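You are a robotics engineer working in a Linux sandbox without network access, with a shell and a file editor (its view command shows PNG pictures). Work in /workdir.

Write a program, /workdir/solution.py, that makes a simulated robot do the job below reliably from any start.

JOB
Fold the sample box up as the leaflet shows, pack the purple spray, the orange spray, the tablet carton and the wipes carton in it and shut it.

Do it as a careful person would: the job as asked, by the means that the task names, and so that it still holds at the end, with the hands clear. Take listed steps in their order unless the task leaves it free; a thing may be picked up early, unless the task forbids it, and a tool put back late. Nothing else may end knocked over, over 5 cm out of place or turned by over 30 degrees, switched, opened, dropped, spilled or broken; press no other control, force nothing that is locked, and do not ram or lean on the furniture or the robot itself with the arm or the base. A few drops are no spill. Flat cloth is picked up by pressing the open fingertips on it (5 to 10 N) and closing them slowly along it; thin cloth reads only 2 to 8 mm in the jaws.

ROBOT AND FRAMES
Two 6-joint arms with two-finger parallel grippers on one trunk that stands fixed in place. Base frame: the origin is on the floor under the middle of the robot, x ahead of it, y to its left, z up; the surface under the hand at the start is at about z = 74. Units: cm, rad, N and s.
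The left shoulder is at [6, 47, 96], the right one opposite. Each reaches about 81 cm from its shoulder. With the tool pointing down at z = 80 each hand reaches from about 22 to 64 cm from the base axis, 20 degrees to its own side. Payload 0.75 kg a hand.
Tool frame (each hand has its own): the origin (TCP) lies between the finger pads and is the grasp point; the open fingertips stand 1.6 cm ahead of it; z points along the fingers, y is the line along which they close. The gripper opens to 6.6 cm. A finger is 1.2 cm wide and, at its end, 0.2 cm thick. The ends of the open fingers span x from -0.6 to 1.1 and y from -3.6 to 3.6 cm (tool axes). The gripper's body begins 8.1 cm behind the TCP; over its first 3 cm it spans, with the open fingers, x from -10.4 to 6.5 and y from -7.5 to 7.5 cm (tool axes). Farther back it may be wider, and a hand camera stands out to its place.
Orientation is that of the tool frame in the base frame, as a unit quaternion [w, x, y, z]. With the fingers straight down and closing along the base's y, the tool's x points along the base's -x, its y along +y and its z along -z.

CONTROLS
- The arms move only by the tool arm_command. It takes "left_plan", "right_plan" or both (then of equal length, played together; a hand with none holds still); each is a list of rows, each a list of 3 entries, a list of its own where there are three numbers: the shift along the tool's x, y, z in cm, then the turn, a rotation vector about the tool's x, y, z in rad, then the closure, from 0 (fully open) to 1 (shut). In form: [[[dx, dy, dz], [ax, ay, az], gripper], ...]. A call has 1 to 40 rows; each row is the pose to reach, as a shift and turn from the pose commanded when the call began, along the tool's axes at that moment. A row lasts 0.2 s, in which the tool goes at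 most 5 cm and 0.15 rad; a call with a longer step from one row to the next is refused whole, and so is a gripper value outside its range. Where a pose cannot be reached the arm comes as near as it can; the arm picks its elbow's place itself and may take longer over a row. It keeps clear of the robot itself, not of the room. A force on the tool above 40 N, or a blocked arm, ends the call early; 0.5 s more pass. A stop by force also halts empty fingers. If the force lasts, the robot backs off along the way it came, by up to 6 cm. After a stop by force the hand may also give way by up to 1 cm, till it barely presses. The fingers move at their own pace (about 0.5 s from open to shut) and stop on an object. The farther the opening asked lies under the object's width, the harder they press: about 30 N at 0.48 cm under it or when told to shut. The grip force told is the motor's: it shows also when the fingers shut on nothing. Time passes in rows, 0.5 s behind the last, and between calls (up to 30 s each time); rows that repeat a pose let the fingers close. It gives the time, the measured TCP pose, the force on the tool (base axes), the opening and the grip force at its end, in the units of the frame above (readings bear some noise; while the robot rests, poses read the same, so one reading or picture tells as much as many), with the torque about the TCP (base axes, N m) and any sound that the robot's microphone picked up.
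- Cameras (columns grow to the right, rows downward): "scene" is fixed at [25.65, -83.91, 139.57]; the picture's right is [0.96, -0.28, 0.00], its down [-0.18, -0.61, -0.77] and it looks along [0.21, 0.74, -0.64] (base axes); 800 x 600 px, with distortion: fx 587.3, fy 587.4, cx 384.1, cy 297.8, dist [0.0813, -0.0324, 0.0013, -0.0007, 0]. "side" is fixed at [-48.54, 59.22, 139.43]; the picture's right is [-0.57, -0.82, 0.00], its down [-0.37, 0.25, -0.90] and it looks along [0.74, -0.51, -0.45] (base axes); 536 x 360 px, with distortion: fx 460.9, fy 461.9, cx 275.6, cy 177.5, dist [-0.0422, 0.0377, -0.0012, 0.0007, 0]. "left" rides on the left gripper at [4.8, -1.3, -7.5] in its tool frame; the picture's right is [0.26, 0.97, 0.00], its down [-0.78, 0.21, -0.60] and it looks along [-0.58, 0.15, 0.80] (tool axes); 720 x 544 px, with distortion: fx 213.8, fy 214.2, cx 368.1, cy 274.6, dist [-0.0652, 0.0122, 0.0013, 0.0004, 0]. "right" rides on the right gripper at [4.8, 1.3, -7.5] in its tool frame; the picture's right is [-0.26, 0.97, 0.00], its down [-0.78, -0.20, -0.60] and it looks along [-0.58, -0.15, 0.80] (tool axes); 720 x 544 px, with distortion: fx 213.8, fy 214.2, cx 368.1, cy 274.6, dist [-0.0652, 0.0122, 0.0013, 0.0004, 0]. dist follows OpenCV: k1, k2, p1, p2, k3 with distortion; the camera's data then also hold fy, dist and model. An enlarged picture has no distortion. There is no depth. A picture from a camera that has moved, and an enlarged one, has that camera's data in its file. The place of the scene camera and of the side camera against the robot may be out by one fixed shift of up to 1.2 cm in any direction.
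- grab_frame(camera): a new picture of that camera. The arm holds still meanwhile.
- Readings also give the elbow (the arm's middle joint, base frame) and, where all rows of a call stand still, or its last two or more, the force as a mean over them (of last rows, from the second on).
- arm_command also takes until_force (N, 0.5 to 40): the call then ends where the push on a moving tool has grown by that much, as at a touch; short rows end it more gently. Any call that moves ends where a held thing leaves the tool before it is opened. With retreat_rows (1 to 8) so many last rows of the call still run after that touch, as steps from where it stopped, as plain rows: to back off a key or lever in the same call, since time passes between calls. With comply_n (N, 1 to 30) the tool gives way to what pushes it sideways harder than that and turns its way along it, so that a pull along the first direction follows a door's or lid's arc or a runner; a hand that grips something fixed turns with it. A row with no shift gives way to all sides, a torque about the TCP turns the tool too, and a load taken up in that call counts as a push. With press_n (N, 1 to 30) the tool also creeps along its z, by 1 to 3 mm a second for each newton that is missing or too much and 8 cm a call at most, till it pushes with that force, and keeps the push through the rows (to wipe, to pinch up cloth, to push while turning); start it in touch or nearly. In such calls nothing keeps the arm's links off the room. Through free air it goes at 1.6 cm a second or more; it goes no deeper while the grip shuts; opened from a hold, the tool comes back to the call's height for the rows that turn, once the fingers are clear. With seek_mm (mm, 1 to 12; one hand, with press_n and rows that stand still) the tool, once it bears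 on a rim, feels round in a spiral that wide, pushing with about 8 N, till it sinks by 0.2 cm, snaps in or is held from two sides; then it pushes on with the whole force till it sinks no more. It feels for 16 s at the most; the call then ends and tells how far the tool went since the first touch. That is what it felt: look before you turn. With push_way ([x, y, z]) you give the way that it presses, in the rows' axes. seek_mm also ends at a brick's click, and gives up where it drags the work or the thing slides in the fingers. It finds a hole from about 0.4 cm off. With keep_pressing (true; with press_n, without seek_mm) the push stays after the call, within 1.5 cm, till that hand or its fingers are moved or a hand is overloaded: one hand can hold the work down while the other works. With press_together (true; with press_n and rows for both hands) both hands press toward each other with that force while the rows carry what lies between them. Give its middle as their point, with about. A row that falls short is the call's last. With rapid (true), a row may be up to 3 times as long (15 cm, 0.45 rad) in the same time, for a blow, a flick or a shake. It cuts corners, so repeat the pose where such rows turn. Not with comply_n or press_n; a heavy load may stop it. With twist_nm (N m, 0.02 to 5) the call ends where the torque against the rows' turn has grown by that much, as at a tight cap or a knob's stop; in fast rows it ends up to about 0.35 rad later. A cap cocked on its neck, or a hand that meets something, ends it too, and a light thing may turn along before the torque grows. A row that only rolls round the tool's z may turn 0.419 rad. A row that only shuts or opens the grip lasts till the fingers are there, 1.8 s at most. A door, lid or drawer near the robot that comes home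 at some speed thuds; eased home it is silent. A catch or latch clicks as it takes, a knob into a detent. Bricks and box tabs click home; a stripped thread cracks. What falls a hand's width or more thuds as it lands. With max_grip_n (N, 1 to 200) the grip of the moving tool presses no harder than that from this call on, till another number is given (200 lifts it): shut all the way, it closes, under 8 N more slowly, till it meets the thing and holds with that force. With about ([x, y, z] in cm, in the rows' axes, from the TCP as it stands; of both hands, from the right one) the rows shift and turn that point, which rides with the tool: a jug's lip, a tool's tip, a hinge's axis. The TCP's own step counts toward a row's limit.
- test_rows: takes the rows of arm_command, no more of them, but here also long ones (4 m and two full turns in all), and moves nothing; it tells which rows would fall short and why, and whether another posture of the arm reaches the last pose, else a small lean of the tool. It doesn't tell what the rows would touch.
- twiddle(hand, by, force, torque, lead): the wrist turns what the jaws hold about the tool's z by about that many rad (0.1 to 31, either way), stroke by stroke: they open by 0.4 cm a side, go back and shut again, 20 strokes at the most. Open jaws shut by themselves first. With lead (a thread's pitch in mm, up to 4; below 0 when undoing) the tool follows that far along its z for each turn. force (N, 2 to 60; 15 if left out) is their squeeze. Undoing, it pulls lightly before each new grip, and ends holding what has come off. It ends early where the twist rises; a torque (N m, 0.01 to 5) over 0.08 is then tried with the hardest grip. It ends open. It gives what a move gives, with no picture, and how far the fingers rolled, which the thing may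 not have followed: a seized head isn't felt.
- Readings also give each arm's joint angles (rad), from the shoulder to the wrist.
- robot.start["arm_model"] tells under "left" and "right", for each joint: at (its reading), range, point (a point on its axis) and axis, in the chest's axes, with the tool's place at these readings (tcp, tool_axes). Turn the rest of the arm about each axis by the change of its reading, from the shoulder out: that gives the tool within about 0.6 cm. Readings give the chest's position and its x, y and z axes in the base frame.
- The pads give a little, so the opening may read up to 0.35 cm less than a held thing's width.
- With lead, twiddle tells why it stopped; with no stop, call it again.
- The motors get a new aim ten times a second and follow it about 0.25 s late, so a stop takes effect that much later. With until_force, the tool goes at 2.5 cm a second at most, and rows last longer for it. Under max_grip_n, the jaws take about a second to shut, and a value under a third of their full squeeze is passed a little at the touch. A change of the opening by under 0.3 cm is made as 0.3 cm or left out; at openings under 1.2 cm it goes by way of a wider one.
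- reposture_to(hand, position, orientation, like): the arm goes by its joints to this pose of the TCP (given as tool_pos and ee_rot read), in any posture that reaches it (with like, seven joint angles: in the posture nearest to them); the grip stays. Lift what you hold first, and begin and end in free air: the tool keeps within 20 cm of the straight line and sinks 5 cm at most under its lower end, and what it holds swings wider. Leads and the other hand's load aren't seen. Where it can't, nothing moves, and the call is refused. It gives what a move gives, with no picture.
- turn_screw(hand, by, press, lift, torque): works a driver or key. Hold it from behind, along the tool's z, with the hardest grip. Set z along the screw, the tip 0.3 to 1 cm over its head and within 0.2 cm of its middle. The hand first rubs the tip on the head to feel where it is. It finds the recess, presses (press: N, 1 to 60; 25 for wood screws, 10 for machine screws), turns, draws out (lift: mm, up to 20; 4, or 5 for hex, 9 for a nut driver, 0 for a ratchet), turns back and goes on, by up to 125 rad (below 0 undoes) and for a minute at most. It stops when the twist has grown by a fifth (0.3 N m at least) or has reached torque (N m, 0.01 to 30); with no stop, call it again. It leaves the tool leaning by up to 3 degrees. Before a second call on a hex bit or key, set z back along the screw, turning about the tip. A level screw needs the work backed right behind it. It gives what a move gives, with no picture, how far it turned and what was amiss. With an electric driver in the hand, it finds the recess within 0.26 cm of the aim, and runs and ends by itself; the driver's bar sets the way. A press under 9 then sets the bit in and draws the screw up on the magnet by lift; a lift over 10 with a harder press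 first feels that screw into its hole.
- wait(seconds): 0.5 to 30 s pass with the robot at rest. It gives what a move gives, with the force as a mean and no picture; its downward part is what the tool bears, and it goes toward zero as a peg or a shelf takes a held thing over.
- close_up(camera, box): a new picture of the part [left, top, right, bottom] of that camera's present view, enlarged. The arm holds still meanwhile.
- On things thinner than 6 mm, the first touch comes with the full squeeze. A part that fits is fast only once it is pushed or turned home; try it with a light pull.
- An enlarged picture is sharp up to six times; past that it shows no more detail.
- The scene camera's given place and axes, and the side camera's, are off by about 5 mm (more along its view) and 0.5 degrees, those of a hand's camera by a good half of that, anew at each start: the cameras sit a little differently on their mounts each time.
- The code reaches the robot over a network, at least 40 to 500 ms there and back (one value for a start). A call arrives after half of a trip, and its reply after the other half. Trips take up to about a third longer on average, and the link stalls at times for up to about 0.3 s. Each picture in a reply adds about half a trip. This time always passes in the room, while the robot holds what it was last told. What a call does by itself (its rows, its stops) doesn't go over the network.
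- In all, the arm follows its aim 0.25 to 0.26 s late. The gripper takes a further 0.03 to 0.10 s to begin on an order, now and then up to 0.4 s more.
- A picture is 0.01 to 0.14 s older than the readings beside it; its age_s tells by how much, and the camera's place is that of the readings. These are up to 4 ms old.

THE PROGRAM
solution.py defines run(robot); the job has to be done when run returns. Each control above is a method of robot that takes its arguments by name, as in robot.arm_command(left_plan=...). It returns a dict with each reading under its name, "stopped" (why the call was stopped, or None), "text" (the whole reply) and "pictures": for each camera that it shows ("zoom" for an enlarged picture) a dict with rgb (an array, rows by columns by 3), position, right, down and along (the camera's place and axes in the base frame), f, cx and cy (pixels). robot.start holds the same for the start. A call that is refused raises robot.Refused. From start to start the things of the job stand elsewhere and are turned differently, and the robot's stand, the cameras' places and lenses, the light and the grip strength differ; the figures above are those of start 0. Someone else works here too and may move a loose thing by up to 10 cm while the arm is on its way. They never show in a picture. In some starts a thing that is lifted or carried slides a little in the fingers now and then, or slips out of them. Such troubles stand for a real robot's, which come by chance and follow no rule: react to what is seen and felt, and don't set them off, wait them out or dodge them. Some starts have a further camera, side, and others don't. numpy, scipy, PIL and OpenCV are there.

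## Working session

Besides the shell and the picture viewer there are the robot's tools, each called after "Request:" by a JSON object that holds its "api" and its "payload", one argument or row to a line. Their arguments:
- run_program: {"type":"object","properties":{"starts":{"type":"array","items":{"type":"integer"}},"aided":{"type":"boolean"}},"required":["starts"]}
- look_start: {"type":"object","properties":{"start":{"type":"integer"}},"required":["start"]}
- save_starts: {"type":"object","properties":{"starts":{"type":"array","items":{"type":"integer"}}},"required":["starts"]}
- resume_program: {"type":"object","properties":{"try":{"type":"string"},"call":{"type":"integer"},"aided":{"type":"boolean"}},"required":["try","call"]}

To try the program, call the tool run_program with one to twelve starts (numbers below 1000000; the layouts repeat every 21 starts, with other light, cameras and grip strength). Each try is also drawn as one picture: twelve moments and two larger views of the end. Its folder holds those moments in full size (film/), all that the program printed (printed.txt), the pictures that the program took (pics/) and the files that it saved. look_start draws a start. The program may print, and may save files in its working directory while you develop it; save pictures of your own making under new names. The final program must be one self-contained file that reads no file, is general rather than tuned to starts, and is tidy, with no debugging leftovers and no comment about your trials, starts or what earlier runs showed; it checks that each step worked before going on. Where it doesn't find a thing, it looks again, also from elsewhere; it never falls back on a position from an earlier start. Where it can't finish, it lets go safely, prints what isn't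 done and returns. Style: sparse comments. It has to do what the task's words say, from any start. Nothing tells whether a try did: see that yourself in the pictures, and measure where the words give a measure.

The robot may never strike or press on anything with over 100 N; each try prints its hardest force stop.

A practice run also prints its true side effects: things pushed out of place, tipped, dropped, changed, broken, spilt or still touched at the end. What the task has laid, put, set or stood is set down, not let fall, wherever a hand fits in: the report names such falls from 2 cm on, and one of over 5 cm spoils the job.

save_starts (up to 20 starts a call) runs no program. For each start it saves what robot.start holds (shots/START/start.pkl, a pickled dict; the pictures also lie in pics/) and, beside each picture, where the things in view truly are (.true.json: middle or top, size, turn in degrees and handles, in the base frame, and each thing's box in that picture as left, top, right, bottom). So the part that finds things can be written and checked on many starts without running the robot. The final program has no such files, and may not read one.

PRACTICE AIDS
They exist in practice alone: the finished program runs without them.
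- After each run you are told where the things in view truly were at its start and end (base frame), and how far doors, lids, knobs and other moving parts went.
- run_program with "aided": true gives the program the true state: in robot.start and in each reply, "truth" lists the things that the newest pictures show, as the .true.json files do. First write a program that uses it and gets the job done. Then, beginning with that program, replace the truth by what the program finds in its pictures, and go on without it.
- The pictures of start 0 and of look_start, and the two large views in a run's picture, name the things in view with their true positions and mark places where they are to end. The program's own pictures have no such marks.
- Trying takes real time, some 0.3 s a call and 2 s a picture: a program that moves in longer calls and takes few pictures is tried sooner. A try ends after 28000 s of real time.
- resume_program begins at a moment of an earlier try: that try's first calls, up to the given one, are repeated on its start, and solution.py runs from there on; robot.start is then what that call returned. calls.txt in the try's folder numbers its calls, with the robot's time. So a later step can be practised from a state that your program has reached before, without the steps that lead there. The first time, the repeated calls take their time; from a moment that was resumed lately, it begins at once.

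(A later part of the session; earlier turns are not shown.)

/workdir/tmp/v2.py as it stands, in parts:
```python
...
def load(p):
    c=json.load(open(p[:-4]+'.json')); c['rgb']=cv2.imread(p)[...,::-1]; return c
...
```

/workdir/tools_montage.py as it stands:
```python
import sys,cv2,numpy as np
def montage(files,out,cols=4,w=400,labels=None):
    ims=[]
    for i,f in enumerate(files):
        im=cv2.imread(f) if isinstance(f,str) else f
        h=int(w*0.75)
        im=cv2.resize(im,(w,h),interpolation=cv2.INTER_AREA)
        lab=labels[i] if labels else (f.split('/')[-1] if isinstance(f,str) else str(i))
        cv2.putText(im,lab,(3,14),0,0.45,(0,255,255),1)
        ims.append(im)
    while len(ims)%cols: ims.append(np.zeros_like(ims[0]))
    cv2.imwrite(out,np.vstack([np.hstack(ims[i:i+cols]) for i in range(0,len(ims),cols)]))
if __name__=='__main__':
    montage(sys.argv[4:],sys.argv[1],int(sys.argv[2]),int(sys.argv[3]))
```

```bash
cd /workdir; cat src/d_view.py src/h_eyes.py
```

```text
# ---------------------------------------------------------------- fitting shapes to pictures

BROWN, DARK, COARSE = 0.12, 0.42, 4
OFFSETS = np.arange(-12, 12.1, 0.75)
Edges = namedtuple('Edges', 'panel point way beside face crease')


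def box_edges():
    """Points on both faces along the blank's cut edges and creases."""
    found = []
    for index, (name, panel) in enumerate(PANELS.items()):
        children = [child for child in PANELS.values() if child.parent == name]
        for a, b in zip(panel.outline, np.roll(panel.outline, -1, 0)):
            middle, count = (a + b) / 2, int(np.linalg.norm(b - a) / 0.55)
            if count < 3 or any(abs((middle - child.hinge) @ child.out) < 0.01 for child in children):
                continue
            crease = abs((middle - panel.hinge) @ panel.out) < 0.01
            found += [(index, point + UP * face * CARD / 2, unit(b - a), np.cross(unit(b - a), UP), face, crease)
                      for point in np.linspace(a, b, count + 1)[1:-1] for face in (-1, 1)]
    return Edges(*map(np.array, zip(*found)))


def carries(crease, name):
    return name is not None and (name == crease or carries(crease, PANELS[name].parent))


EDGES = box_edges()
PARENTS = np.array([list(PANELS).index(panel.parent or 'floor') for panel in PANELS.values()])
CARRIED = np.array([[carries(crease, name) for crease in CREASES] for name in PANELS])
OUTLINES = {name: np.vstack([np.linspace(a, b, int(np.linalg.norm(b - a) / 4) + 1, endpoint=False)
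                             for a, b in zip(panel.outline, np.roll(panel.outline, -1, 0))])
            for name, panel in PANELS.items()}
BORDERS = {name: ConvexHull(panel.outline[:, :2]).equations for name, panel in PANELS.items()}


def white_of(picture):
    rgb = picture['rgb'][::4, ::4].reshape(-1, 3).astype('f4')
    return np.median(rgb[rgb.sum(1) > np.percentile(rgb.sum(1), 85)], axis=0)


def camera_axes(picture):
    u, _, v = np.linalg.svd(np.column_stack([picture[axis] for axis in ('right', 'down', 'along')]))
    return u @ v


class View:
    """A picture without its distortion and colour cast, and the place that it was taken from."""

    def __init__(self, picture, white, R, t, hands=()):
        self.R, self.t = R, t
        self.f, self.c = np.array([picture['f'], picture.get('fy', picture['f'])]), np.array([picture['cx'], picture['cy']])
        K = np.array([[self.f[0], 0, self.c[0]], [0, self.f[1], self.c[1]], [0, 0, 1]])
        rgb = cv2.undistort(np.ascontiguousarray(picture['rgb']), K, np.array(picture.get('dist', [0.0] * 5)))
        rgb = cv2.GaussianBlur(rgb.astype('f4'), (0, 0), 0.7) / white
        self.rgb = rgb / np.percentile(rgb[::8, ::8].mean(2), 93)
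        light, brown = self.rgb.mean(2), self.rgb[..., 0] - self.rgb[..., 2]
        fingers = np.zeros(light.shape, 'u1')
        for pose in hands:
            for finger in np.split(finger_corners(pose.w) @ pose.R.T + pose.p, 2):
                if ((finger - t) @ R[:, 2]).max() > 3:
                    cv2.fillConvexPoly(fingers, cv2.convexHull(self.pixels(finger).astype('i4')), 1)
        fingers = cv2.morphologyEx(cv2.dilate(fingers, np.ones((13, 13))) & (light < 0.62) & (brown < BROWN), cv2.MORPH_OPEN, np.ones((4, 4)))
        self.free = cv2.erode(1 - fingers.astype('f4'), np.ones((9, 9)), borderValue=0)
        self.lit = self.free * ((light > DARK) | (brown > BROWN))
        self.near_card = self.free * cv2.dilate((brown > BROWN).astype('f4'), np.ones((7, 7)))
        self.features = np.dstack([np.log(light + 0.1), 1.5 * brown])
        self.card = self.shrunk(np.clip((brown - BROWN) / 0.06, -1, 1) * self.lit)

    @staticmethod
    def shrunk(image):
        return cv2.resize(image.astype('f4'), None, fx=1 / COARSE, fy=1 / COARSE, interpolation=cv2.INTER_AREA)

    def pixels(self, points):
        v = (points - self.t) @ self.R
        return np.clip(v[..., :2] / np.maximum(v[..., 2:], 0.5) * self.f + self.c, -9000, 9000)

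    @staticmethod
    def sample(image, pixels):
        return cv2.remap(image, np.atleast_3d(pixels).astype('f4'), None, cv2.INTER_LINEAR)

    def silhouette(self, polygons):
        mask = np.zeros(self.card.shape, 'u1')
        corners = (((self.pixels(np.vstack(polygons)) + 0.5) / COARSE - 0.5) * 16).astype('i4')
        for polygon in np.split(corners, np.cumsum([len(polygon) for polygon in polygons])[:-1]):
            cv2.fillPoly(mask, [polygon], 1, shift=4)
        return mask > 0

    def cover(self, box):
        """How many more pixels of card than of other things lie within the box's silhouette."""
        return self.card[self.silhouette([box.world(box.at(name, OUTLINES[name])) for name in PANELS])].sum() * COARSE ** 2

    def visible(self, box):
        """(indices, points, directions) of the edge points that face the camera and are not hidden."""
        turns, shifts = map(np.array, zip(*(box.frames[name] for name in PANELS)))
        angles, eye = np.array([0] + [box.angles[name] for name in CREASES])[EDGES.panel], box.local(self.t)
        mitre = EDGES.crease * np.tan(np.radians(np.minimum(angles, 110)) / 2) * np.where(EDGES.face > 0, -CARD / 2, CARD / 4)
        R = turns[EDGES.panel]
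        points = np.einsum('nij,nj->ni', R, EDGES.point + EDGES.beside * mitre[:, None]) + shifts[EDGES.panel]
        rays = eye - points
        rays, far = rays / np.linalg.norm(rays, axis=1)[:, None], np.linalg.norm(rays, axis=1)
        first = (R[:, :, 2] * rays).sum(1) * EDGES.face
        second = np.where(EDGES.crease, (turns[PARENTS[EDGES.panel], :, 2] * rays).sum(1) * EDGES.face,
                          np.einsum('nij,nj,ni->n', R, EDGES.beside, rays))
        facing = np.where(EDGES.crease & (EDGES.face > 0), np.minimum(first, second), np.maximum(first, second))
        seen = (facing > 0.05) & ~(EDGES.crease & (angles < 20)) & ((box.world(points) - self.t) @ self.R[:, 2] > 4)
        seen &= self.sample(self.free, self.pixels(box.world(points))[None])[0] > 0.5
        which = np.flatnonzero(seen)
        for index, name in enumerate(PANELS):
            start, way = (points[which] - shifts[index]) @ turns[index], rays[which] @ turns[index]
            length = (CARD / 2 - start[:, 2]) / (way[:, 2] + 1e-9)
            outside = ((start + way * length[:, None])[:, :2] @ BORDERS[name][:, :2].T + BORDERS[name][:, 2]).max(1)
            which = which[(outside > 0.1) | (length < 0.1) | (length > far[which]) | (EDGES.panel[which] == index)]
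        return which, box.world(points[which]), np.einsum('nij,nj->ni', R[which], EDGES.way[which]) @ box.R.T

    def profiles(self, points, ways, offsets=OFFSETS):
        """How sharply the picture changes across each edge, and how many pixels the edge moves when its point does."""
        line = np.cross(points - self.t, ways) @ self.R
        line /= np.linalg.norm(line[:, :2], axis=1)[:, None] + 1e-9
        across, pixels = line[:, None, :2], self.pixels(points)[:, None] + offsets[:, None] * line[:, None, :2]
        along = across[..., ::-1] * [1.2, -1.2]
        change = sum(self.sample(self.features, pixels + along * k + across * d) * d for k in (-1, 1) for d in (-0.9, 0.9))
        change = (change ** 2).sum(2)
        return (change / (change + 0.12 ** 2) * self.sample(self.near_card, pixels),
                line @ self.R.T * (self.f[0] / ((points - self.t) @ self.R[:, 2]))[:, None])

    def contour(self, box):
        """(panel, length in pixels, how sharp it is in the picture) for each piece of edge that is lit and in view."""
        which, points, ways = self.visible(box)
        if not len(which):
            return np.zeros((3, 0), int)
        lit = self.sample(cv2.blur(self.lit, (7, 7)), self.pixels(points)[None])[0] > 0.1
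        length = np.linalg.norm(self.pixels(points + ways * 0.55) - self.pixels(points), axis=1)
        return EDGES.panel[which], np.minimum(length, 8) * lit, self.profiles(points, ways, np.array([-1.0, 0, 1]))[0].mean(1)

    def agreement(self, box):
        _, length, sharp = self.contour(box)
        return length @ (sharp - 0.35) + self.cover(box) / 8

    def move(self, shift, spin):
        self.t, self.R = self.t + shift, turn(spin) @ self.R


def climb(score, start, steps, halvings=4):
    """The values near start with the highest score."""
    values, best = np.array(start, float), score(start)
    for size in 0.5 ** np.arange(halvings + 1):
        better = True
        while better:
            better = False
            for step in np.vstack([steps, np.negative(steps)]) * size:
                while (value := score(values + step)) > best:
                    values, best, better = values + step, value, True
    return values, best


def adjust(views, box, spread, slack, widths=((5, 3.5), (2.5, 1.8), (1.3, 1.0))):
    """Bring the box's edges onto those in the pictures, the cameras giving way by slack (cm, rad).

    spread tells how unsure x, y, yaw and the folds are. Returns the box and what the pictures tell (an inverse covariance).
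    """
    prior = 1 / np.concatenate([spread] + [np.repeat(slack, 3)] * len(views)) ** 2
    total, size = np.zeros(len(prior)), len(spread)
    for stage in widths:
        axes, hinges = np.transpose([(box.R @ box.frames[name][0] @ np.cross(PANELS[name].out, UP),
                                      box.world(box.at(name, PANELS[name].hinge))) for name in CREASES], (1, 0, 2))
        J, sharp, weight = np.zeros((0, len(prior))), np.zeros((0, len(OFFSETS))), np.zeros(0)
        for k, view in enumerate(views):
            which, points, ways = view.visible(box)
            if not len(which):
                continue
            profiles, pull = view.profiles(points, ways)
            rows = np.zeros((len(which), len(prior)))
            rows[:, :2], rows[:, 2] = pull[:, :2], np.radians(np.cross(points - box.origin, pull)[:, 2])
            rows[:, 3:size] = np.radians((np.cross(points[:, None] - hinges, pull[:, None]) * axes).sum(2)) * CARRIED[EDGES.panel[which]]
            rows[:, size + 6 * k:size + 6 * k + 6] = -np.hstack([pull, np.cross(points - view.t, pull)])
            J, sharp = np.vstack([J, rows]), np.vstack([sharp, profiles ** 2])
            weight = np.append(weight, 0.15 / (0.5 ** 2 + 0.06 ** 2 * (pull ** 2).sum(1)))
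        step = np.zeros(len(prior))
        for width in np.repeat(stage, 5):
            near = sharp * np.exp(-0.5 * ((OFFSETS - (J @ step)[:, None]) / width) ** 2)
            mass = near.sum(1) + 1e-9
            trust = weight * mass / (mass + 0.8)
            known = J.T @ (J * trust[:, None])
            step = np.linalg.solve(known + np.diag(prior), J.T @ (trust * (near @ OFFSETS) / mass) - prior * total)
        total += step
        box = box.stepped(step[:size])
        for view, change in zip(views, step[size:].reshape(-1, 6)):
            view.move(change[:3], change[3:])
    return box, known


# ---------------------------------------------------------------- looking

Sighting = namedtuple('Sighting', 'hand q R t weight')
ERRORS = np.repeat([0.05, 0.05, 0.6, 0.009, 0.3, 0.006], 3)
FLAT = np.full(len(CREASES), 0.01)


def matched(views, box, names=PANELS):
    """The length (pixels) of those panels' edges that is in view, and the share of it that the pictures bear out."""
    panel, length, sharp = np.hstack([view.contour(box) for view in views])
    length = length * np.isin(panel, [list(PANELS).index(name) for name in names])
    return length.sum(), length @ (sharp > 0.35) / (length.sum() + 1)


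def recognise(views, guess, changed):
    """The box as the pictures show it, and how unsure (cm or degrees) its x, y, yaw and folds remain."""
    loose = [3 + CREASES.index(name) for name in changed]
    spread = np.array([1.5, 1.5, 4] + [15 if name in changed else 2.5 if guess.angles[name] > 3 else 0.7 for name in CREASES])
    steps = np.diag([2.0, 2.0, 6.0] + [12.0] * len(CREASES))[[0, 1, 2] + loose]
    step = climb(lambda step: sum(view.cover(guess.stepped(step)) for view in views) - 120 * np.abs(step / spread).sum(),
                 0 * spread, steps, 3)[0]
    found = []
    for box in [guess] + [guess.stepped(step)] * bool(step.any()):
        tried = [copy.copy(view) for view in views]
        box = adjust(tried, box, spread, (0.1, 0.002))[0]
        for name in changed:
            box = max((box.folded({name: angle}) for angle in [box.angles[name], *range(0, 125, 3)]),
                      key=lambda box: sum(view.agreement(box) for view in tried) - 0.5 * abs(box.angles[name] - guess.angles[name]))
        box, known = adjust(tried, box, spread, (0.1, 0.002), ((2.5, 1.8), (1.3, 1.0)))
        found.append((sum(view.agreement(box) for view in tried), box, known, tried))
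    _, box, known, views = max(found, key=lambda entry: entry[0])
    prior = 1 / np.concatenate([spread, np.tile(np.repeat((0.1, 0.002), 3), len(views))]) ** 2
    doubt = np.sqrt(np.diag(np.linalg.inv(known + np.diag(prior))))[:len(spread)]
    if matched(views, box)[1] < 0.7:
        doubt[:3] = spread[:3]
    for name, index in zip(changed, loose):
        length, share = matched(views, box, [name])
        if length < 40 or share < 0.55:
            doubt[index] = spread[index]
    return box, doubt


class Eyes:
    """Calibrates the arms on the flat blank and then keeps track of the box."""

    def __init__(self, planner):
        self.plan, self.body, self.robot = planner, planner.body, planner.body.robot
        start = self.robot.start
        self.white = {camera: white_of(picture) for camera, picture in start['pictures'].items()}
        self.errors, self.mount, self.sightings = {hand: 0 * ERRORS for hand in HANDS}, {}, []
        for hand in HANDS:
            R, picture = Rotation.from_quat(np.roll(start[hand + '_ee_rot'], -1)).as_matrix(), start['pictures'][hand]
            self.mount[hand] = R.T @ camera_axes(picture), np.subtract(picture['position'], start[hand + '_tool_pos']) @ R

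    def camera(self, hand, q):
        """Where a hand's camera truly is at these joint readings."""
        (R, t), errors = self.mount[hand], self.errors[hand]
        place, axes = self.body.arm[hand].place(q)
        return axes @ turn(errors[15:]) @ R, place + axes @ (t + errors[12:15])

    def picture(self, camera):
        return self.robot.grab_frame(camera=camera)['pictures'][camera]

    def view(self, camera, picture=None):
        picture = picture or self.picture(camera)
        R, t, hands = camera_axes(picture), np.array(picture['position'], float), [self.body.pose(hand) for hand in HANDS]
        if camera not in HANDS:
            return View(picture, self.white[camera], R, t, hands)
        tool = R @ self.mount[camera][0].T
        q = Arm(camera).solve(t - tool @ self.mount[camera][1], tool)
        hands[HANDS.index(camera)] = Pose(*self.body.arm[camera].place(q), self.body.opening(camera))
        view = View(picture, self.white[camera], *self.camera(camera, q), hands)
        view.q = q
        return view

    def find_blank(self, pictures):
        views = [self.view(camera, picture) for camera, picture in pictures.items()]

        def score(place):
            return sum(view.cover(Box(*place)) * (np.linalg.norm(view.t - [40, 0, TABLE]) / view.f[0]) ** 2 for view in views)

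        seeds = sorted(itertools.product((34, 44, 54), (-24, -12, 0, 12), range(-180, 180, 30)), key=score)[-4:]
        place = max((climb(score, seed, np.diag([4, 4, 12])) for seed in seeds), key=lambda found: found[1])[0]
        box = adjust(views, Box(*place), np.r_[2, 2, 5, FLAT], (0.8, 0.01))[0]
        length, share = matched(views, box)
        return box if length > 350 and share > 0.75 else None

    def sight(self, hand, view):
        """Note where a picture of the flat blank puts the hand's camera, and calibrate anew."""
        box, first = self.plan.box, not any(sighting.hand == hand for sighting in self.sightings)

        def score(change):
            moved = copy.copy(view)
            moved.move(change[:3], change[3:] / 25)
            return moved.cover(box) - 60 * change @ change

        change = climb(score, np.zeros(6), np.eye(6), 2)[0]
        view.move(change[:3], change[3:] / 25)
        for _ in range(2 + first):
            known = adjust([view], box, np.r_[1e-3, 1e-3, 1e-3, FLAT], (1.0, 0.03))[1][-6:, -6:]
        length, share = matched([view], box)
        if length > 400 and share > 0.85:
            unsure = np.linalg.inv(known + np.diag(np.repeat([0.01, 10], 3))) + np.diag(np.repeat([0.02, 0.0006], 3) ** 2)
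            self.sightings.append(Sighting(hand, view.q, box.R.T @ view.R, box.local(view.t), np.linalg.cholesky(np.linalg.inv(unsure)).T))
        self.debug('sight', view, length, share) #DEBUG
        if sum(sighting.hand == hand for sighting in self.sightings) in (1, 3, 6):
            self.settle()

    def settle(self):
        """Fit the errors of both arms and cameras, and the blank's place, to all sightings."""
        def misfits(values):
            box, found = self.plan.home.stepped(values[:3] * self.anchor), [values]
            for hand, errors in zip(HANDS, values[3:].reshape(2, -1) * ERRORS):
                self.errors[hand] = errors
                self.body.arm[hand].calibrate(errors)
            for hand, q, R, t, weight in self.sightings:
                axes, place = self.camera(hand, q)
                found.append(weight @ np.r_[place - box.world(t), cv2.Rodrigues(axes @ (box.R @ R).T)[0][:, 0]])
            self.plan.box = box
            return np.concatenate(found)

        start = np.concatenate([np.zeros(3)] + [self.errors[hand] / ERRORS for hand in HANDS])
        self.misfit = misfits(least_squares(misfits, start, loss='soft_l1', f_scale=2.0, max_nfev=8).x)

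    anchor = 1.5

    def lookouts(self, hand, count):
        """Poses over the blank that are as unlike each other as the arm's joints allow."""
        box, arm = self.plan.box, self.body.arm[hand]
        poses = [lifted(Pose(box.world((x, y, 0)) - R[:, 2] * 14, R), TABLE + 11)
                 for x, y in itertools.product((-9, 9), (12, -3, -20)) for _, R in attitudes((0, 20, 38))]
        joints = arm.solve(np.array([pose.p for pose in poses]), np.array([pose.R for pose in poses]))
        fit = [k for k in np.flatnonzero((arm.slack(joints) > 0.2) & (np.abs(joints[:, 5]) < 2.4))
               if hand_corners(poses[k])[:, 0].min() > 15 and poses[k].p[0] > PLATFORM_X + 5 and self.plan.clears_room([poses[k]])]
        marks, chosen = joints * [3, 3, 3, 1.3, 2, 0.8], []
        while len(chosen) < min(count, len(fit)):
            chosen.append(max(fit, key=lambda k: np.linalg.norm(marks[k] - marks[chosen], axis=1).min(initial=99)))
        q = arm.q
        while chosen:
            nearest = min(chosen, key=lambda k: np.abs(joints[k] - q).max())
            chosen.remove(nearest)
            q = joints[nearest]
            yield poses[nearest]

    def survey(self):
        """Find the blank, calibrate both arms on it and find the table's edge."""
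        plan, pictures = self.plan, self.robot.start['pictures']
        plan.box = self.find_blank({camera: pictures[camera] for camera in pictures if camera not in HANDS})
        if not plan.box:
            for hand in HANDS:
                plan.park(hand)
            pictures = {camera: self.picture(camera) for camera in pictures}
            plan.box = self.find_blank(pictures)
        if not plan.box:
            raise Trouble('the flat box is not to be seen')
        plan.home = plan.box
        self.debug('home') #DEBUG
        for hand in HANDS:
            self.sight(hand, self.view(hand, pictures[hand]))
        views = []
        for hand in HANDS:
            plan.park(other(hand))
            for pose in self.lookouts(hand, 11):
                plan.travel(hand, pose)
                views.append(self.view(hand))
                self.sight(hand, views[-1])
            if sum(sighting.hand == hand for sighting in self.sightings) < 6:
                raise Trouble(f'the {hand} arm could not be calibrated')
        self.settle()
        plan.home = plan.box
        xs = np.arange(16, 40, 0.5)
        ground = np.stack(np.meshgrid(xs, np.arange(-42, 26), [TABLE]), -1)[:, :, 0]
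        lit, card = np.transpose([[view.sample(image, view.pixels(ground)) for image in (
            view.lit * (view.rgb.mean(2) > 0.62), view.rgb[..., 0] - view.rgb[..., 2])] for view in views], (1, 0, 2, 3))
        plan.table_edge = xs[np.argmax(((lit * (card < BROWN)).sum(0) > 1.5).mean(0) > 0.2)]
        return views

    def look(self, hand, changed=()):
        """Find the box anew, with more cameras and from elsewhere if need be; changed names creases that have been worked."""
        needed = np.array([0.15, 0.15, 0.8] + [2.0 if name in changed else 99 for name in CREASES])
        views = []
        for view in self.views(hand):
            views.append(view)
            box, doubt = recognise(views, self.plan.box, changed)
            if (doubt < needed).all():
                break
        else:
            if (doubt > 3 * needed)[:3].any():
                raise Trouble('the box cannot be made out')
        self.plan.box = box

    def views(self, hand):
        yield self.view(hand)
        yield self.view(other(hand))
        box = self.plan.box
        options = [Option(lean / 40 + self.plan.turning(hand, box.R @ R), [lifted(Pose(np.array([0, y, 0]) - R[:, 2] * 20, R), max(box.top, 12) + 4)], [{}], [])
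                   for y in (2, -12) for lean, R in attitudes((0, 25))]
        for _ in range(2):
            option = self.plan.choose(options, [hand], may_shift=False).option
            options = [a for a in options if angle_between(a.poses[0], option.poses[0]) > 1.2]
            self.plan.come_over(hand, option.poses[0])
            yield self.view(hand)
```

```bash
cd /workdir; cat exp/truth_eyes.py exp/m1.py exp/m4.py exp/m5.py; cat mock.py; cat tmp/v1.py tmp/v2.py
```

```text
TRUE = {'front': 'front wall', 'rim': 'wall top', 'inner': 'inner wall', 'back': 'back wall', 'lid': 'lid', 'flap': 'lid flap'}
for m, sd in (('+', 'left'), ('-', 'right')):
    TRUE.update({'side' + m: sd + ' side', 'fore ear' + m: sd + ' front ear', 'rear ear' + m: sd + ' back ear', 'wing' + m: sd + ' lid wing'})
CAL9 = {'left': [-0.05, 0.49, 0.16, 0.06, -1.98, 0.02, -0.47, 0.07, 0.56, -0.36, 0.15, 0], 'right': [0.91, -0.19, -0.02, -2.82, -1.13, -1.08, -0.27, 0.09, 0.14, 0.11, 0.48, 0.04]}
np.set_printoptions(precision=2, suppress=True, linewidth=200)
def true_box(reply, old=None):
    T = {t['name']: t for t in reply.get('truth', [])}
    ang = dict(old.angles) if old else dict.fromkeys(CREASES, 0.)
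    for k, n in TRUE.items():
        if 'sample box ' + n in T: ang[k] = T['sample box ' + n]['now']
    if 'sample box' not in T: return Box(old.x, old.y, old.yaw, ang)
    b = T['sample box']
    return Box(*b['centre'][:2], wrap(b['yaw'] - 180), ang)
def brief(box, names=None):
    return f'({box.x:.1f},{box.y:.1f},{box.yaw:.0f}) ' + ' '.join(f'{k}={v:.0f}' for k, v in box.angles.items() if (k in names if names else abs(v) > 1))
class TruthEyes:
    def __init__(self, plan):
        self.plan, self.body, self.robot = plan, plan.body, plan.body.robot
        for h in HANDS: self.body.arm[h].calibrate(np.array(CAL9[h]) * ([np.pi / 180] * 6 + [1] * 3 + [np.pi / 180] * 3))
        plan.home = Box(38.3, -8.9, -4); plan.table_edge = 22.0
        plan.box = Box(*globals().get('BOX', (38.3, -8.9, -4))).folded(globals().get('ANGLES', {}))
        if type(self.robot).__name__ != 'Mock': plan.box = true_box(self.robot.start, plan.box)
    def look(self, hand):
        self.plan.box = true_box(self.robot.grab_frame(camera=hand), self.plan.box)
    def zoom(self, p=(0, 0, 2), half=70, cam='scene'):
        c = self.robot.start['pictures'].get(cam) or self.robot.grab_frame(camera=cam)['pictures'][cam]; v = self.plan.box.world(p) - c['position']
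        u, w = c['cx'] + c['f'] * (v @ c['right']) / (v @ c['along']), c['cy'] + c['f'] * (v @ c['down']) / (v @ c['along'])
        self.plan.box = true_box(self.robot.close_up(camera=cam, box=[int(u - half), int(w - half * .75), int(u + half), int(w + half * .75)]), self.plan.box)
    def note(self, text, names=None):
        print(text, '|', brief(true_box(self.body.reply, self.plan.box), names))
    def angle(self, names):
        b = true_box(self.body.reply, self.plan.box); return round(sum(b.angles[n] for n in names))
def begin(robot):
    if 'left_joint angles' not in robot.start: robot.start = {**robot.wait(seconds=.5), **robot.start}
    body = Body(robot); plan = Planner(body); eyes = TruthEyes(plan)
    return body, plan, eyes, Folder(plan, eyes)
def run(robot):
    body,plan,eyes,f=begin(robot)
    for m in '+-':
        f.raise_flap(['side' + m], (0, 3, -3, 5.5, -5.5), 87, 101, 165)
    for ear in ('fore ear+', 'fore ear-', 'rear ear+', 'rear ear-'):
        f.fold_ear(ear)
    for m in '+-':
        if plan.box.angles['side' + m] < 86: f.straighten(m)
    f.prise_front()
    for m in '+-':
        if plan.box.angles['side' + m] < 86: f.straighten(m)
    f.roll_front()
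    for m in '+-':
        f.raise_flap(['wing' + m], (0, 2, -2), 68, 80, 166)
    f.raise_flap(['flap'], (0, 3, -3), 55, 68, 166)
    f.lift_lid()
    f.push_lid()
BOX=(31.8,-8.4,20)
ANGLES={'side+':90,'side-':90,'fore ear+':90,'fore ear-':90,'rear ear+':92,'rear ear-':93,**LOCKED}
def run(robot):
    body,plan,eyes,f=begin(robot)
    for m in '+-':
        f.raise_flap(['wing' + m], (0, 2, -2), 86, 98, 166)
    f.raise_flap(['flap'], (0, 3, -3), 55, 68, 166)
    f.lift_lid()
    f.push_lid()
BOX=(33.1,-3.8,0)
ANGLES={'side+':90,'side-':90,'fore ear+':90,'fore ear-':90,'rear ear+':92,'rear ear-':93,**LOCKED,'wing+':92,'wing-':88,'flap':59,'back':26}
def run(robot):
    body,plan,eyes,f=begin(robot)
    f.push_lid()
"""kinematics-only stand-in to catch crashes and reach errors: python3 mock.py START [start.pkl]"""
import sys,json,runpy,os,pickle
exec(open('/workdir/exp/base.py').read()); exec(open('/workdir/exp/kin.py').read())
class Mock:
    class Refused(Exception): pass
    def __init__(s,n):
        s.start=pickle.load(open(f'/workdir/shots/{n}/start.pkl','rb')); T={}
        for c in ['scene','left','right','side']:
            for t in json.load(open(f'/workdir/shots/{n}/pics/000_{c}.true.json'))['things']: T[t['name']]=t
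        s.start['truth']=list(T.values()); s.T=[]; s.t=0; s.K={h:Kin(h) for h in('left','right')}; s.calls=0
        s.cmd={h:(np.array(s.start[h+'_tool_pos']),DOWN) for h in s.K}; s.q={h:joints(s.start,h) for h in s.K}; s.g={h:0 for h in s.K}
    def rep(s):
        s.calls+=1; r={'stopped':None,'text':'time','time_s':round(s.t,1),'truth':s.T,'pictures':{}}
        for h in s.K:
            q=s.q[h].copy(); q[1]+=0.018; p,R=s.K[h].fk(q)
            r.update({h+'_tool_pos':p.tolist(),h+'_ee_rot':quat(R),h+'_joint angles':np.insert(q,2,0).tolist(),h+'_force':[0,0,0],h+'_ft_torque':[0,0,0],h+'_opening':6.6*(1-s.g[h]),h+'_finger_force':0})
        return r
    def arm_command(s,left_plan=None,right_plan=None,**k):
        for h,P in(('left',left_plan),('right',right_plan)):
            if not P: continue
            assert 1<=len(P)<=40; p0,R0=s.cmd[h]; pp,RR=p0,R0
            for d,a,g in P:
                p,R=p0+R0@d,R0@rv(a); assert 0<=g<=1
                if np.linalg.norm(p-pp)>5 or np.linalg.norm(logR(RR.T@R))>.15: raise s.Refused(f'step {np.linalg.norm(p-pp)} {np.linalg.norm(logR(RR.T@R))}')
                q=s.K[h].ik(p,R,s.q[h]); assert q is not None,(h,p); s.q[h]=q; pp,RR=p,R; s.g[h]=g
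            s.cmd[h]=(p,R); n=len(P)
        s.t+=n*.2+1; return s.rep()
    def reposture_to(s,hand,position,orientation,like=None):
        s.cmd[hand]=(np.array(position),quatR(orientation)); s.q[hand]=s.K[hand].ik(*s.cmd[hand]); assert s.q[hand] is not None; s.t+=2; return s.rep()
    def test_rows(s,**k): return {'text':'ok'}
    def wait(s,seconds): s.t+=seconds; return s.rep()
    def grab_frame(s,camera): return {'pictures':{camera:s.start['pictures'][camera]},'truth':s.T}
    def close_up(s,camera,box): return {'pictures':{'zoom':s.start['pictures'][camera]},'truth':s.T}
if __name__=='__main__':
    m=Mock(int(sys.argv[1])); os.makedirs('/tmp/mk',exist_ok=True); os.chdir('/tmp/mk')
    runpy.run_path('/workdir/solution.py')['run'](m); print('mock ok',m.t,m.calls)
exec(open('tmp/lib.py').read())
import pickle,json,time,glob
from tools_montage import montage
def truth(st):
    T={}
    for cn in ['scene','left','right','side']:
        for t in json.load(open(f'shots/{st}/pics/000_{cn}.true.json'))['things']: T[t['name']]=t
    return T
def draw(v,box,scale=1):
    im=np.ascontiguousarray((np.clip(v.rgb,0,1.2)*200*(0.6+.4*v.free[...,None])).astype('u1')[...,::-1])
    im=cv2.resize(im,None,fx=scale,fy=scale,interpolation=cv2.INTER_CUBIC)
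    w,p,d=v.visible(box)
    if len(w):
      for u,s in zip(v.pixels(p),v.contour(box)[2]): cv2.circle(im,tuple(int(a) for a in ((u+.5)*scale-.5).round()),1,(0,255,0) if s>.35 else (0,0,255),-1)
    return im
if __name__=='__main__':
  ims=[]
  for st in range(20):
    S=pickle.load(open(f'shots/{st}/start.pkl','rb')); T=truth(st); b=T['sample box']; tb=Box(*b['centre'][:2],wrap(b['yaw']-180))
    V=[View(p,white_of(p),camera_axes(p),np.array(p['position'])) for p in [S['pictures']['scene']]]
    t0=time.time()
    score=lambda v:sum(w.cover(Box(*v)) for w in V)
    seeds=sorted(itertools.product((34,44,54),(-24,-12,0,12),range(-180,180,30)),key=score)[-4:]
    v,best=max((climb(score,s,np.diag([4,4,12])) for s in seeds),key=lambda r:r[1]); t1=time.time()
    box,known=adjust(V,Box(*v),np.r_[2,2,5,[.01]*14],(.3,.005)); t2=time.time()
    _,l,s=V[0].contour(box)
    print(st,v-[tb.x,tb.y,tb.yaw],np.array([box.x-tb.x,box.y-tb.y,box.yaw-tb.yaw]),'q %.2f %d'%(l@(s>.35)/l.sum(),l.sum()),'%.2f %.2f'%(t1-t0,t2-t1))
    ims.append(draw(V[0],box))
  montage([ims[i] for i in (4,8,10,15,18,19)],'tmp/m.png',3,640)
exec(open('tmp/v1.py').read().split("if __name__")[0])
class Rob:
    class Refused(Exception): pass
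def load(p):
    c=json.load(open(p[:-4]+'.json')); c['rgb']=cv2.imread(p)[...,::-1]; return c
ims=[]
def dbg(self,what,view=None,*a):
    if what=='sight':
        ims.append(draw(view,self.plan.box)); print('%.2f'%a[1],end=' ')
Eyes.debug=dbg
for st in (9,16):
    r=Rob(); r.start=pickle.load(open(f'shots/{st}/start.pkl','rb')); plan=Planner(Body(r)); e=Eyes(plan); P=r.start['pictures']
    b=truth(st)['sample box']; print(b['centre'],b['yaw']-180)
    plan.home=plan.box=e.find_blank({c:P[c] for c in ('scene','side')}); print(brief(plan.box)); t0=time.time()
    for h in HANDS:
        for f in sorted(glob.glob(f'runs/007_start{st}/pics/*_{h}.png')):
            plan.body.reply[h+'_opening']=6.6 if '000_' in f else 0
            e.sight(h,e.view(h,load(f)))
    e.settle(); print('\n',time.time()-t0,plan.box.x,plan.box.y,plan.box.yaw,len(e.sightings))
    for h in HANDS: print(h,e.errors[h]*np.repeat([57.3,57.3,1,57.3,1,57.3],3))
    print(np.sqrt((e.misfit[39:].reshape(-1,6)**2).mean(1)))
    print('pos',np.array([e.camera(s.hand,s.q)[1]-plan.box.world(s.t) for s in e.sightings]).std(0))
montage(ims[:60:7],'tmp/m.png',3,600)
bad=np.argsort(-np.sqrt((e.misfit[39:].reshape(-1,6)**2).mean(1)))[:3]
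n=len(ims)-46; sel=[n+k+(k>=20) for k in bad]
for k in bad:
    s=e.sightings[k]; print(s.q, e.camera(s.hand,s.q)[1]-plan.box.world(s.t))
montage([ims[k] for k in sel]+[ims[8],ims[16],ims[20]],'tmp/m.png',3,620)
```

View /workdir/start0/pics/000_scene.png

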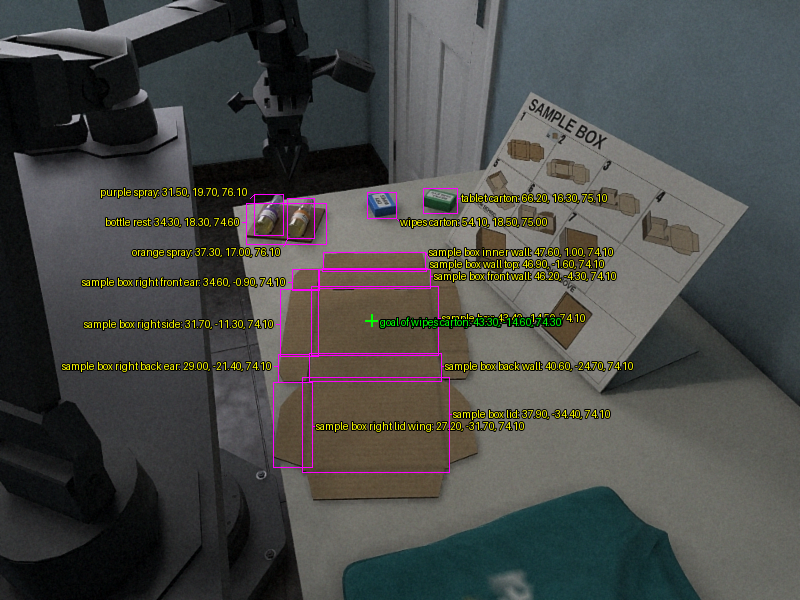

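```bash
cd /workdir; python3 - <<'E'
import json
for st in range(20):
    T={}
    for cn in ['scene','left','right','side']:
        try:
            for t in json.load(open(f'shots/{st}/pics/000_{cn}.true.json'))['things']: T[t['name']]=t
        except Exception as e: pass
    if st==0:
        for k,v in T.items():
            if not k.startswith('sample box '): print(k,{a:b for a,b in v.items() if a!='name'})
    print(st,' | '.join(f"{k[:6]} {v['centre'][0]:.0f},{v['centre'][1]:.0f},{v['yaw']:.0f}" for k,v in T.items() if not k.startswith('sample box ') and 'centre' in v and k[:6] in('purple','orange','tablet','wipes ','bottle','sample')))
E
ls runs | tail -5; cat runs/082_start9/calls.txt | head -5
```

```text
sample box {'centre': [43.4, -14.5, 74.1], 'size': [19.3, 16.3, 0.3], 'yaw': 165.0, 'tilt': 0, 'foot_top_z': [74.0, 74.3], 'box': [265, 179, 342, 219]}
purple spray {'centre': [31.5, 19.7, 76.1], 'size': [3.1, 3.1, 11.6], 'yaw': -25.0, 'tilt': 90, 'foot_top_z': [74.6, 77.7], 'box': [193, 241, 243, 257]}
orange spray {'centre': [37.3, 17.0, 76.1], 'size': [3.1, 3.1, 11.6], 'yaw': -25.0, 'tilt': 90, 'foot_top_z': [74.6, 77.7], 'box': [192, 227, 240, 242]}
tablet carton {'centre': [66.2, 16.3, 75.1], 'size': [6.0, 4.0, 2.2], 'yaw': 137.0, 'tilt': 0, 'foot_top_z': [74.0, 76.2], 'box': [161, 185, 182, 202]}
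wipes carton {'centre': [54.1, 18.5, 75.0], 'size': [6.0, 4.5, 2.0], 'yaw': 91.0, 'tilt': 0, 'foot_top_z': [74.0, 76.0], 'box': [169, 203, 196, 222]}
bottle rest {'centre': [34.3, 18.3, 74.6], 'size': [13.0, 12.0, 1.2], 'yaw': -25.0, 'tilt': 0, 'foot_top_z': [74.0, 75.1], 'box': [192, 231, 244, 269]}
0 sample 43,-14,165 | purple 32,20,-25 | orange 37,17,-25 | tablet 66,16,137 | wipes  54,18,91 | bottle 34,18,-25
1 sample 42,-8,175 | purple 40,24,-171 | orange 34,23,-171 | tablet 49,18,-111 | wipes  59,28,-99 | bottle 37,23,-171
2 sample 45,-5,-178 | purple 37,22,-3 | orange 44,22,-3 | tablet 63,12,94 | wipes  63,21,13
3 sample 45,-18,-178 | purple 40,11,85 | orange 41,17,85 | tablet 57,3,110 | wipes  62,15,-139 | bottle 41,14,85
4 sample 45,-3,171 | purple 39,26,-76 | orange 40,20,-76 | tablet 54,25,130 | wipes  67,22,-146 | bottle 40,23,-76
5 sample 46,-3,-158 | purple 41,26,-8 | orange 47,25,-8 | tablet 71,25,-24 | wipes  61,17,-103 | bottle 44,25,-8
6 sample 48,-7,-165 | purple 39,18,92 | orange 39,24,92 | tablet 72,23,26 | wipes  59,25,72 | bottle 39,21,92
7 sample 42,-10,-173 | purple 34,25,-65 | orange 36,19,-65 | tablet 49,27,-71 | wipes  54,17,-116 | bottle 35,22,-65
8 sample 44,-7,161 | purple 40,26,-87 | orange 41,20,-87 | tablet 57,19,-26 | wipes  67,27,-105 | bottle 40,23,-87
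9 sample 38,-9,176 | purple 28,26,-92 | orange 27,20,-92 | tablet 50,14,4 | wipes  52,25,37 | bottle 27,23,-92
10 sample 44,-10,-155 | purple 37,20,-131 | orange 33,16,-131 | tablet 49,20,-77 | wipes  63,18,-163 | bottle 35,18,-131
11 sample 46,-11,-154 | purple 35,20,-87 | orange 36,14,-87 | tablet 49,22,118 | wipes  57,20,63 | bottle 35,17,-87
12 sample 43,-13,-166 | purple 36,21,-85 | orange 36,14,-85 | tablet 55,9,5 | wipes  60,18,-99 | bottle 36,17,-85
13 sample 43,-9,153 | purple 38,18,176 | orange 31,18,176 | tablet 47,16,-169 | wipes  61,21,-108 | bottle 34,18,176
14 sample 42,-19,169 | purple 37,20,-114 | orange 35,14,-114 | tablet 51,12,44 | wipes  63,20,-109 | bottle 36,17,-114
15 sample 36,-4,152 | purple 28,20,67 | orange 31,25,67 | tablet 44,27,-106 | wipes  56,19,148 | bottle 30,22,67
16 sample 41,-4,176 | purple 40,26,-78 | orange 42,19,-78 | tablet 55,23,-90 | wipes  62,25,104 | bottle 41,22,-79
17 sample 40,-8,154 | purple 42,19,-166 | orange 36,17,-166 | tablet 52,15,7 | wipes  64,11,54 | bottle 39,18,-166
18 sample 46,-5,-169 | purple 29,26,-77 | orange 31,20,-77 | tablet 42,28,-73 | wipes  50,26,24 | bottle 30,23,-77
19 sample 35,-7,-149 | purple 34,24,180 | orange 27,24,180 | tablet 59,18,53 | wipes  47,20,164
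082_start9
083_start9
084_start9
085_start9
086_start9
1 1.2 s reposture_to
2 1.3 s test_rows
3 4.2 s arm_command
4 5.0 s reposture_to
5 5.2 s test_rows
```

```bash
cd /workdir; cat > tmp/g0.py <<'E'
import cv2,json,numpy as np
from tools_montage import montage
ims=[]
for st in (0,1,3,6,9,13):
  for cam in ('left','scene'):
    im=cv2.imread(f'shots/{st}/pics/000_{cam}.png'); T={t['name']:t for t in json.load(open(f'shots/{st}/pics/000_{cam}.true.json'))['things']}
    b=np.array([T[k]['box'] for k in T if k[:5] in('purpl','orang','table','wipes')])
    if not len(b): continue
    x0,y0=np.maximum(b[:,:2].min(0)-15,0); x1,y1=b[:,2:].max(0)+15
    w=max(x1-x0,(y1-y0)*4//3); c=im[y0:y0+w*3//4,x0:x0+w]
    c=cv2.copyMakeBorder(c,0,w*3//4-c.shape[0],0,w-c.shape[1],0)
    ims.append(cv2.resize(c,(480,360),interpolation=cv2.INTER_CUBIC))
montage(ims,'tmp/m.png',4,480)
E
PYTHONPATH=$PYTHONPATH:. python3 tmp/g0.py
```

```text
Traceback (most recent call last):
  File "/workdir/tmp/g0.py", line 7, in <module>
    b=np.array([T[k]['box'] for k in T if k[:5] in('purpl','orang','table','wipes')])
                ~~~~^^^^^^^
KeyError: 'box'
```

View /workdir/tmp/m.png

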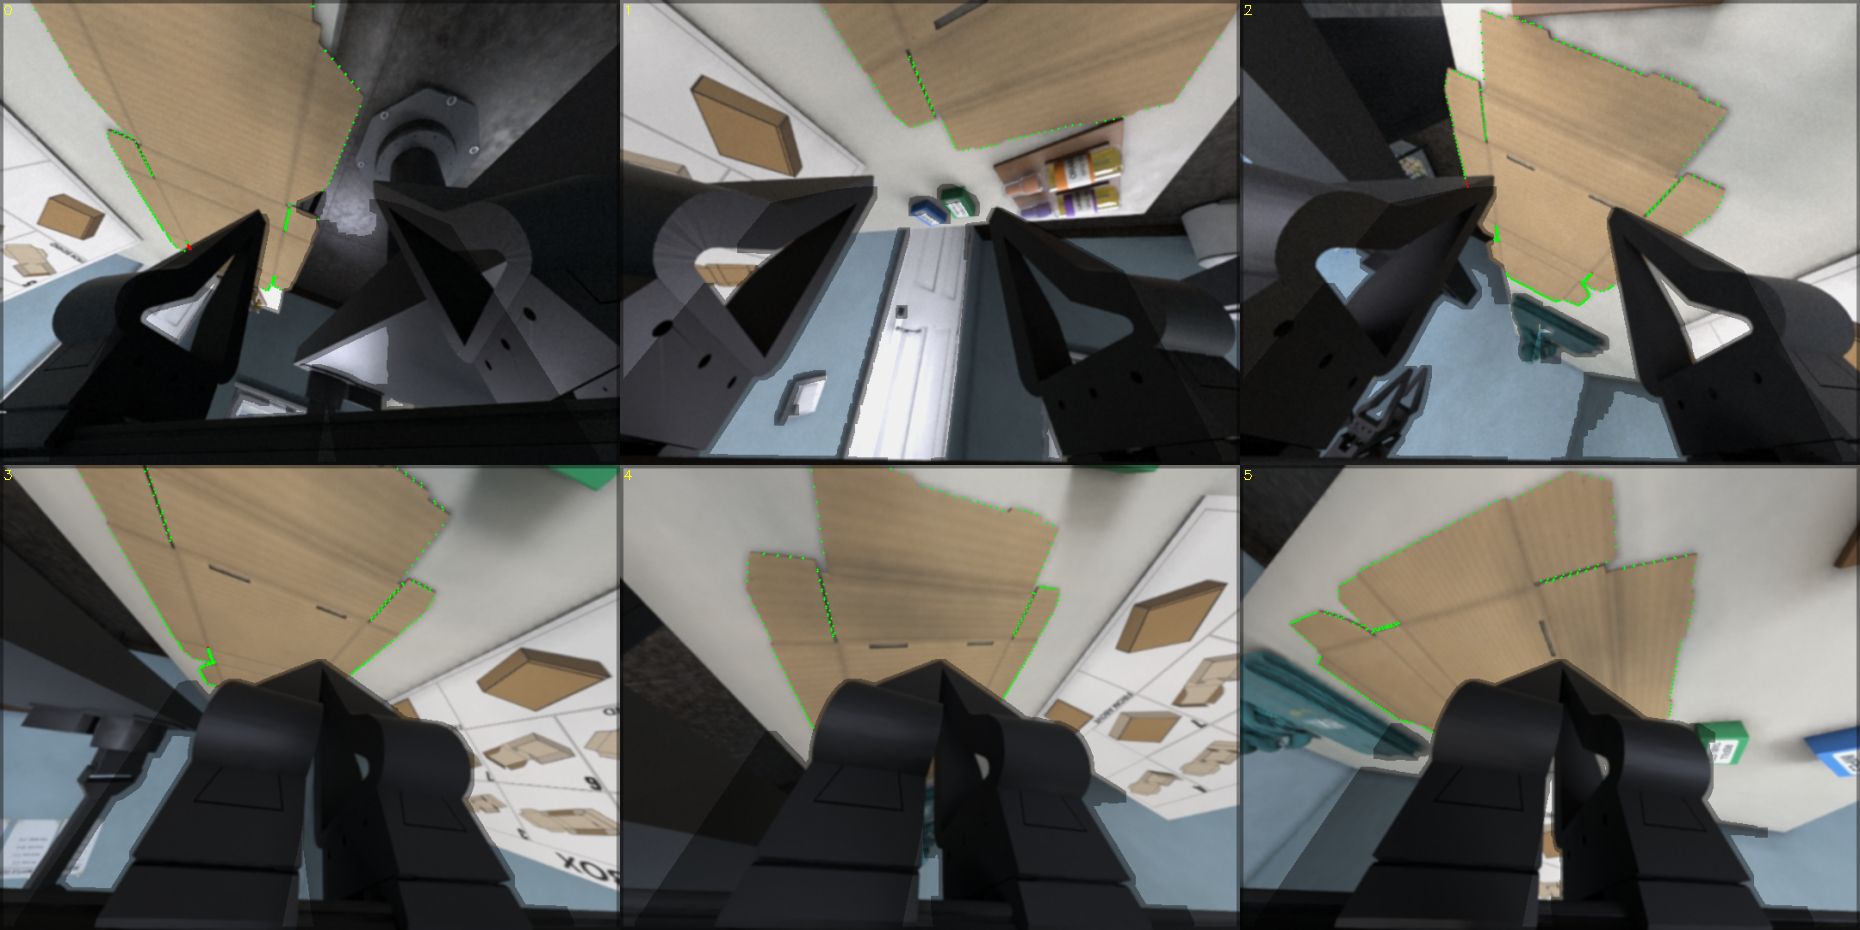

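```bash
cd /workdir; sed -i "s/if k\[:5\] in('purpl','orang','table','wipes')\]/if k[:5] in('purpl','orang','table','wipes') and 'box' in T[k]]/" tmp/g0.py; PYTHONPATH=$PYTHONPATH:. python3 tmp/g0.py
```

```text
(no output)
```

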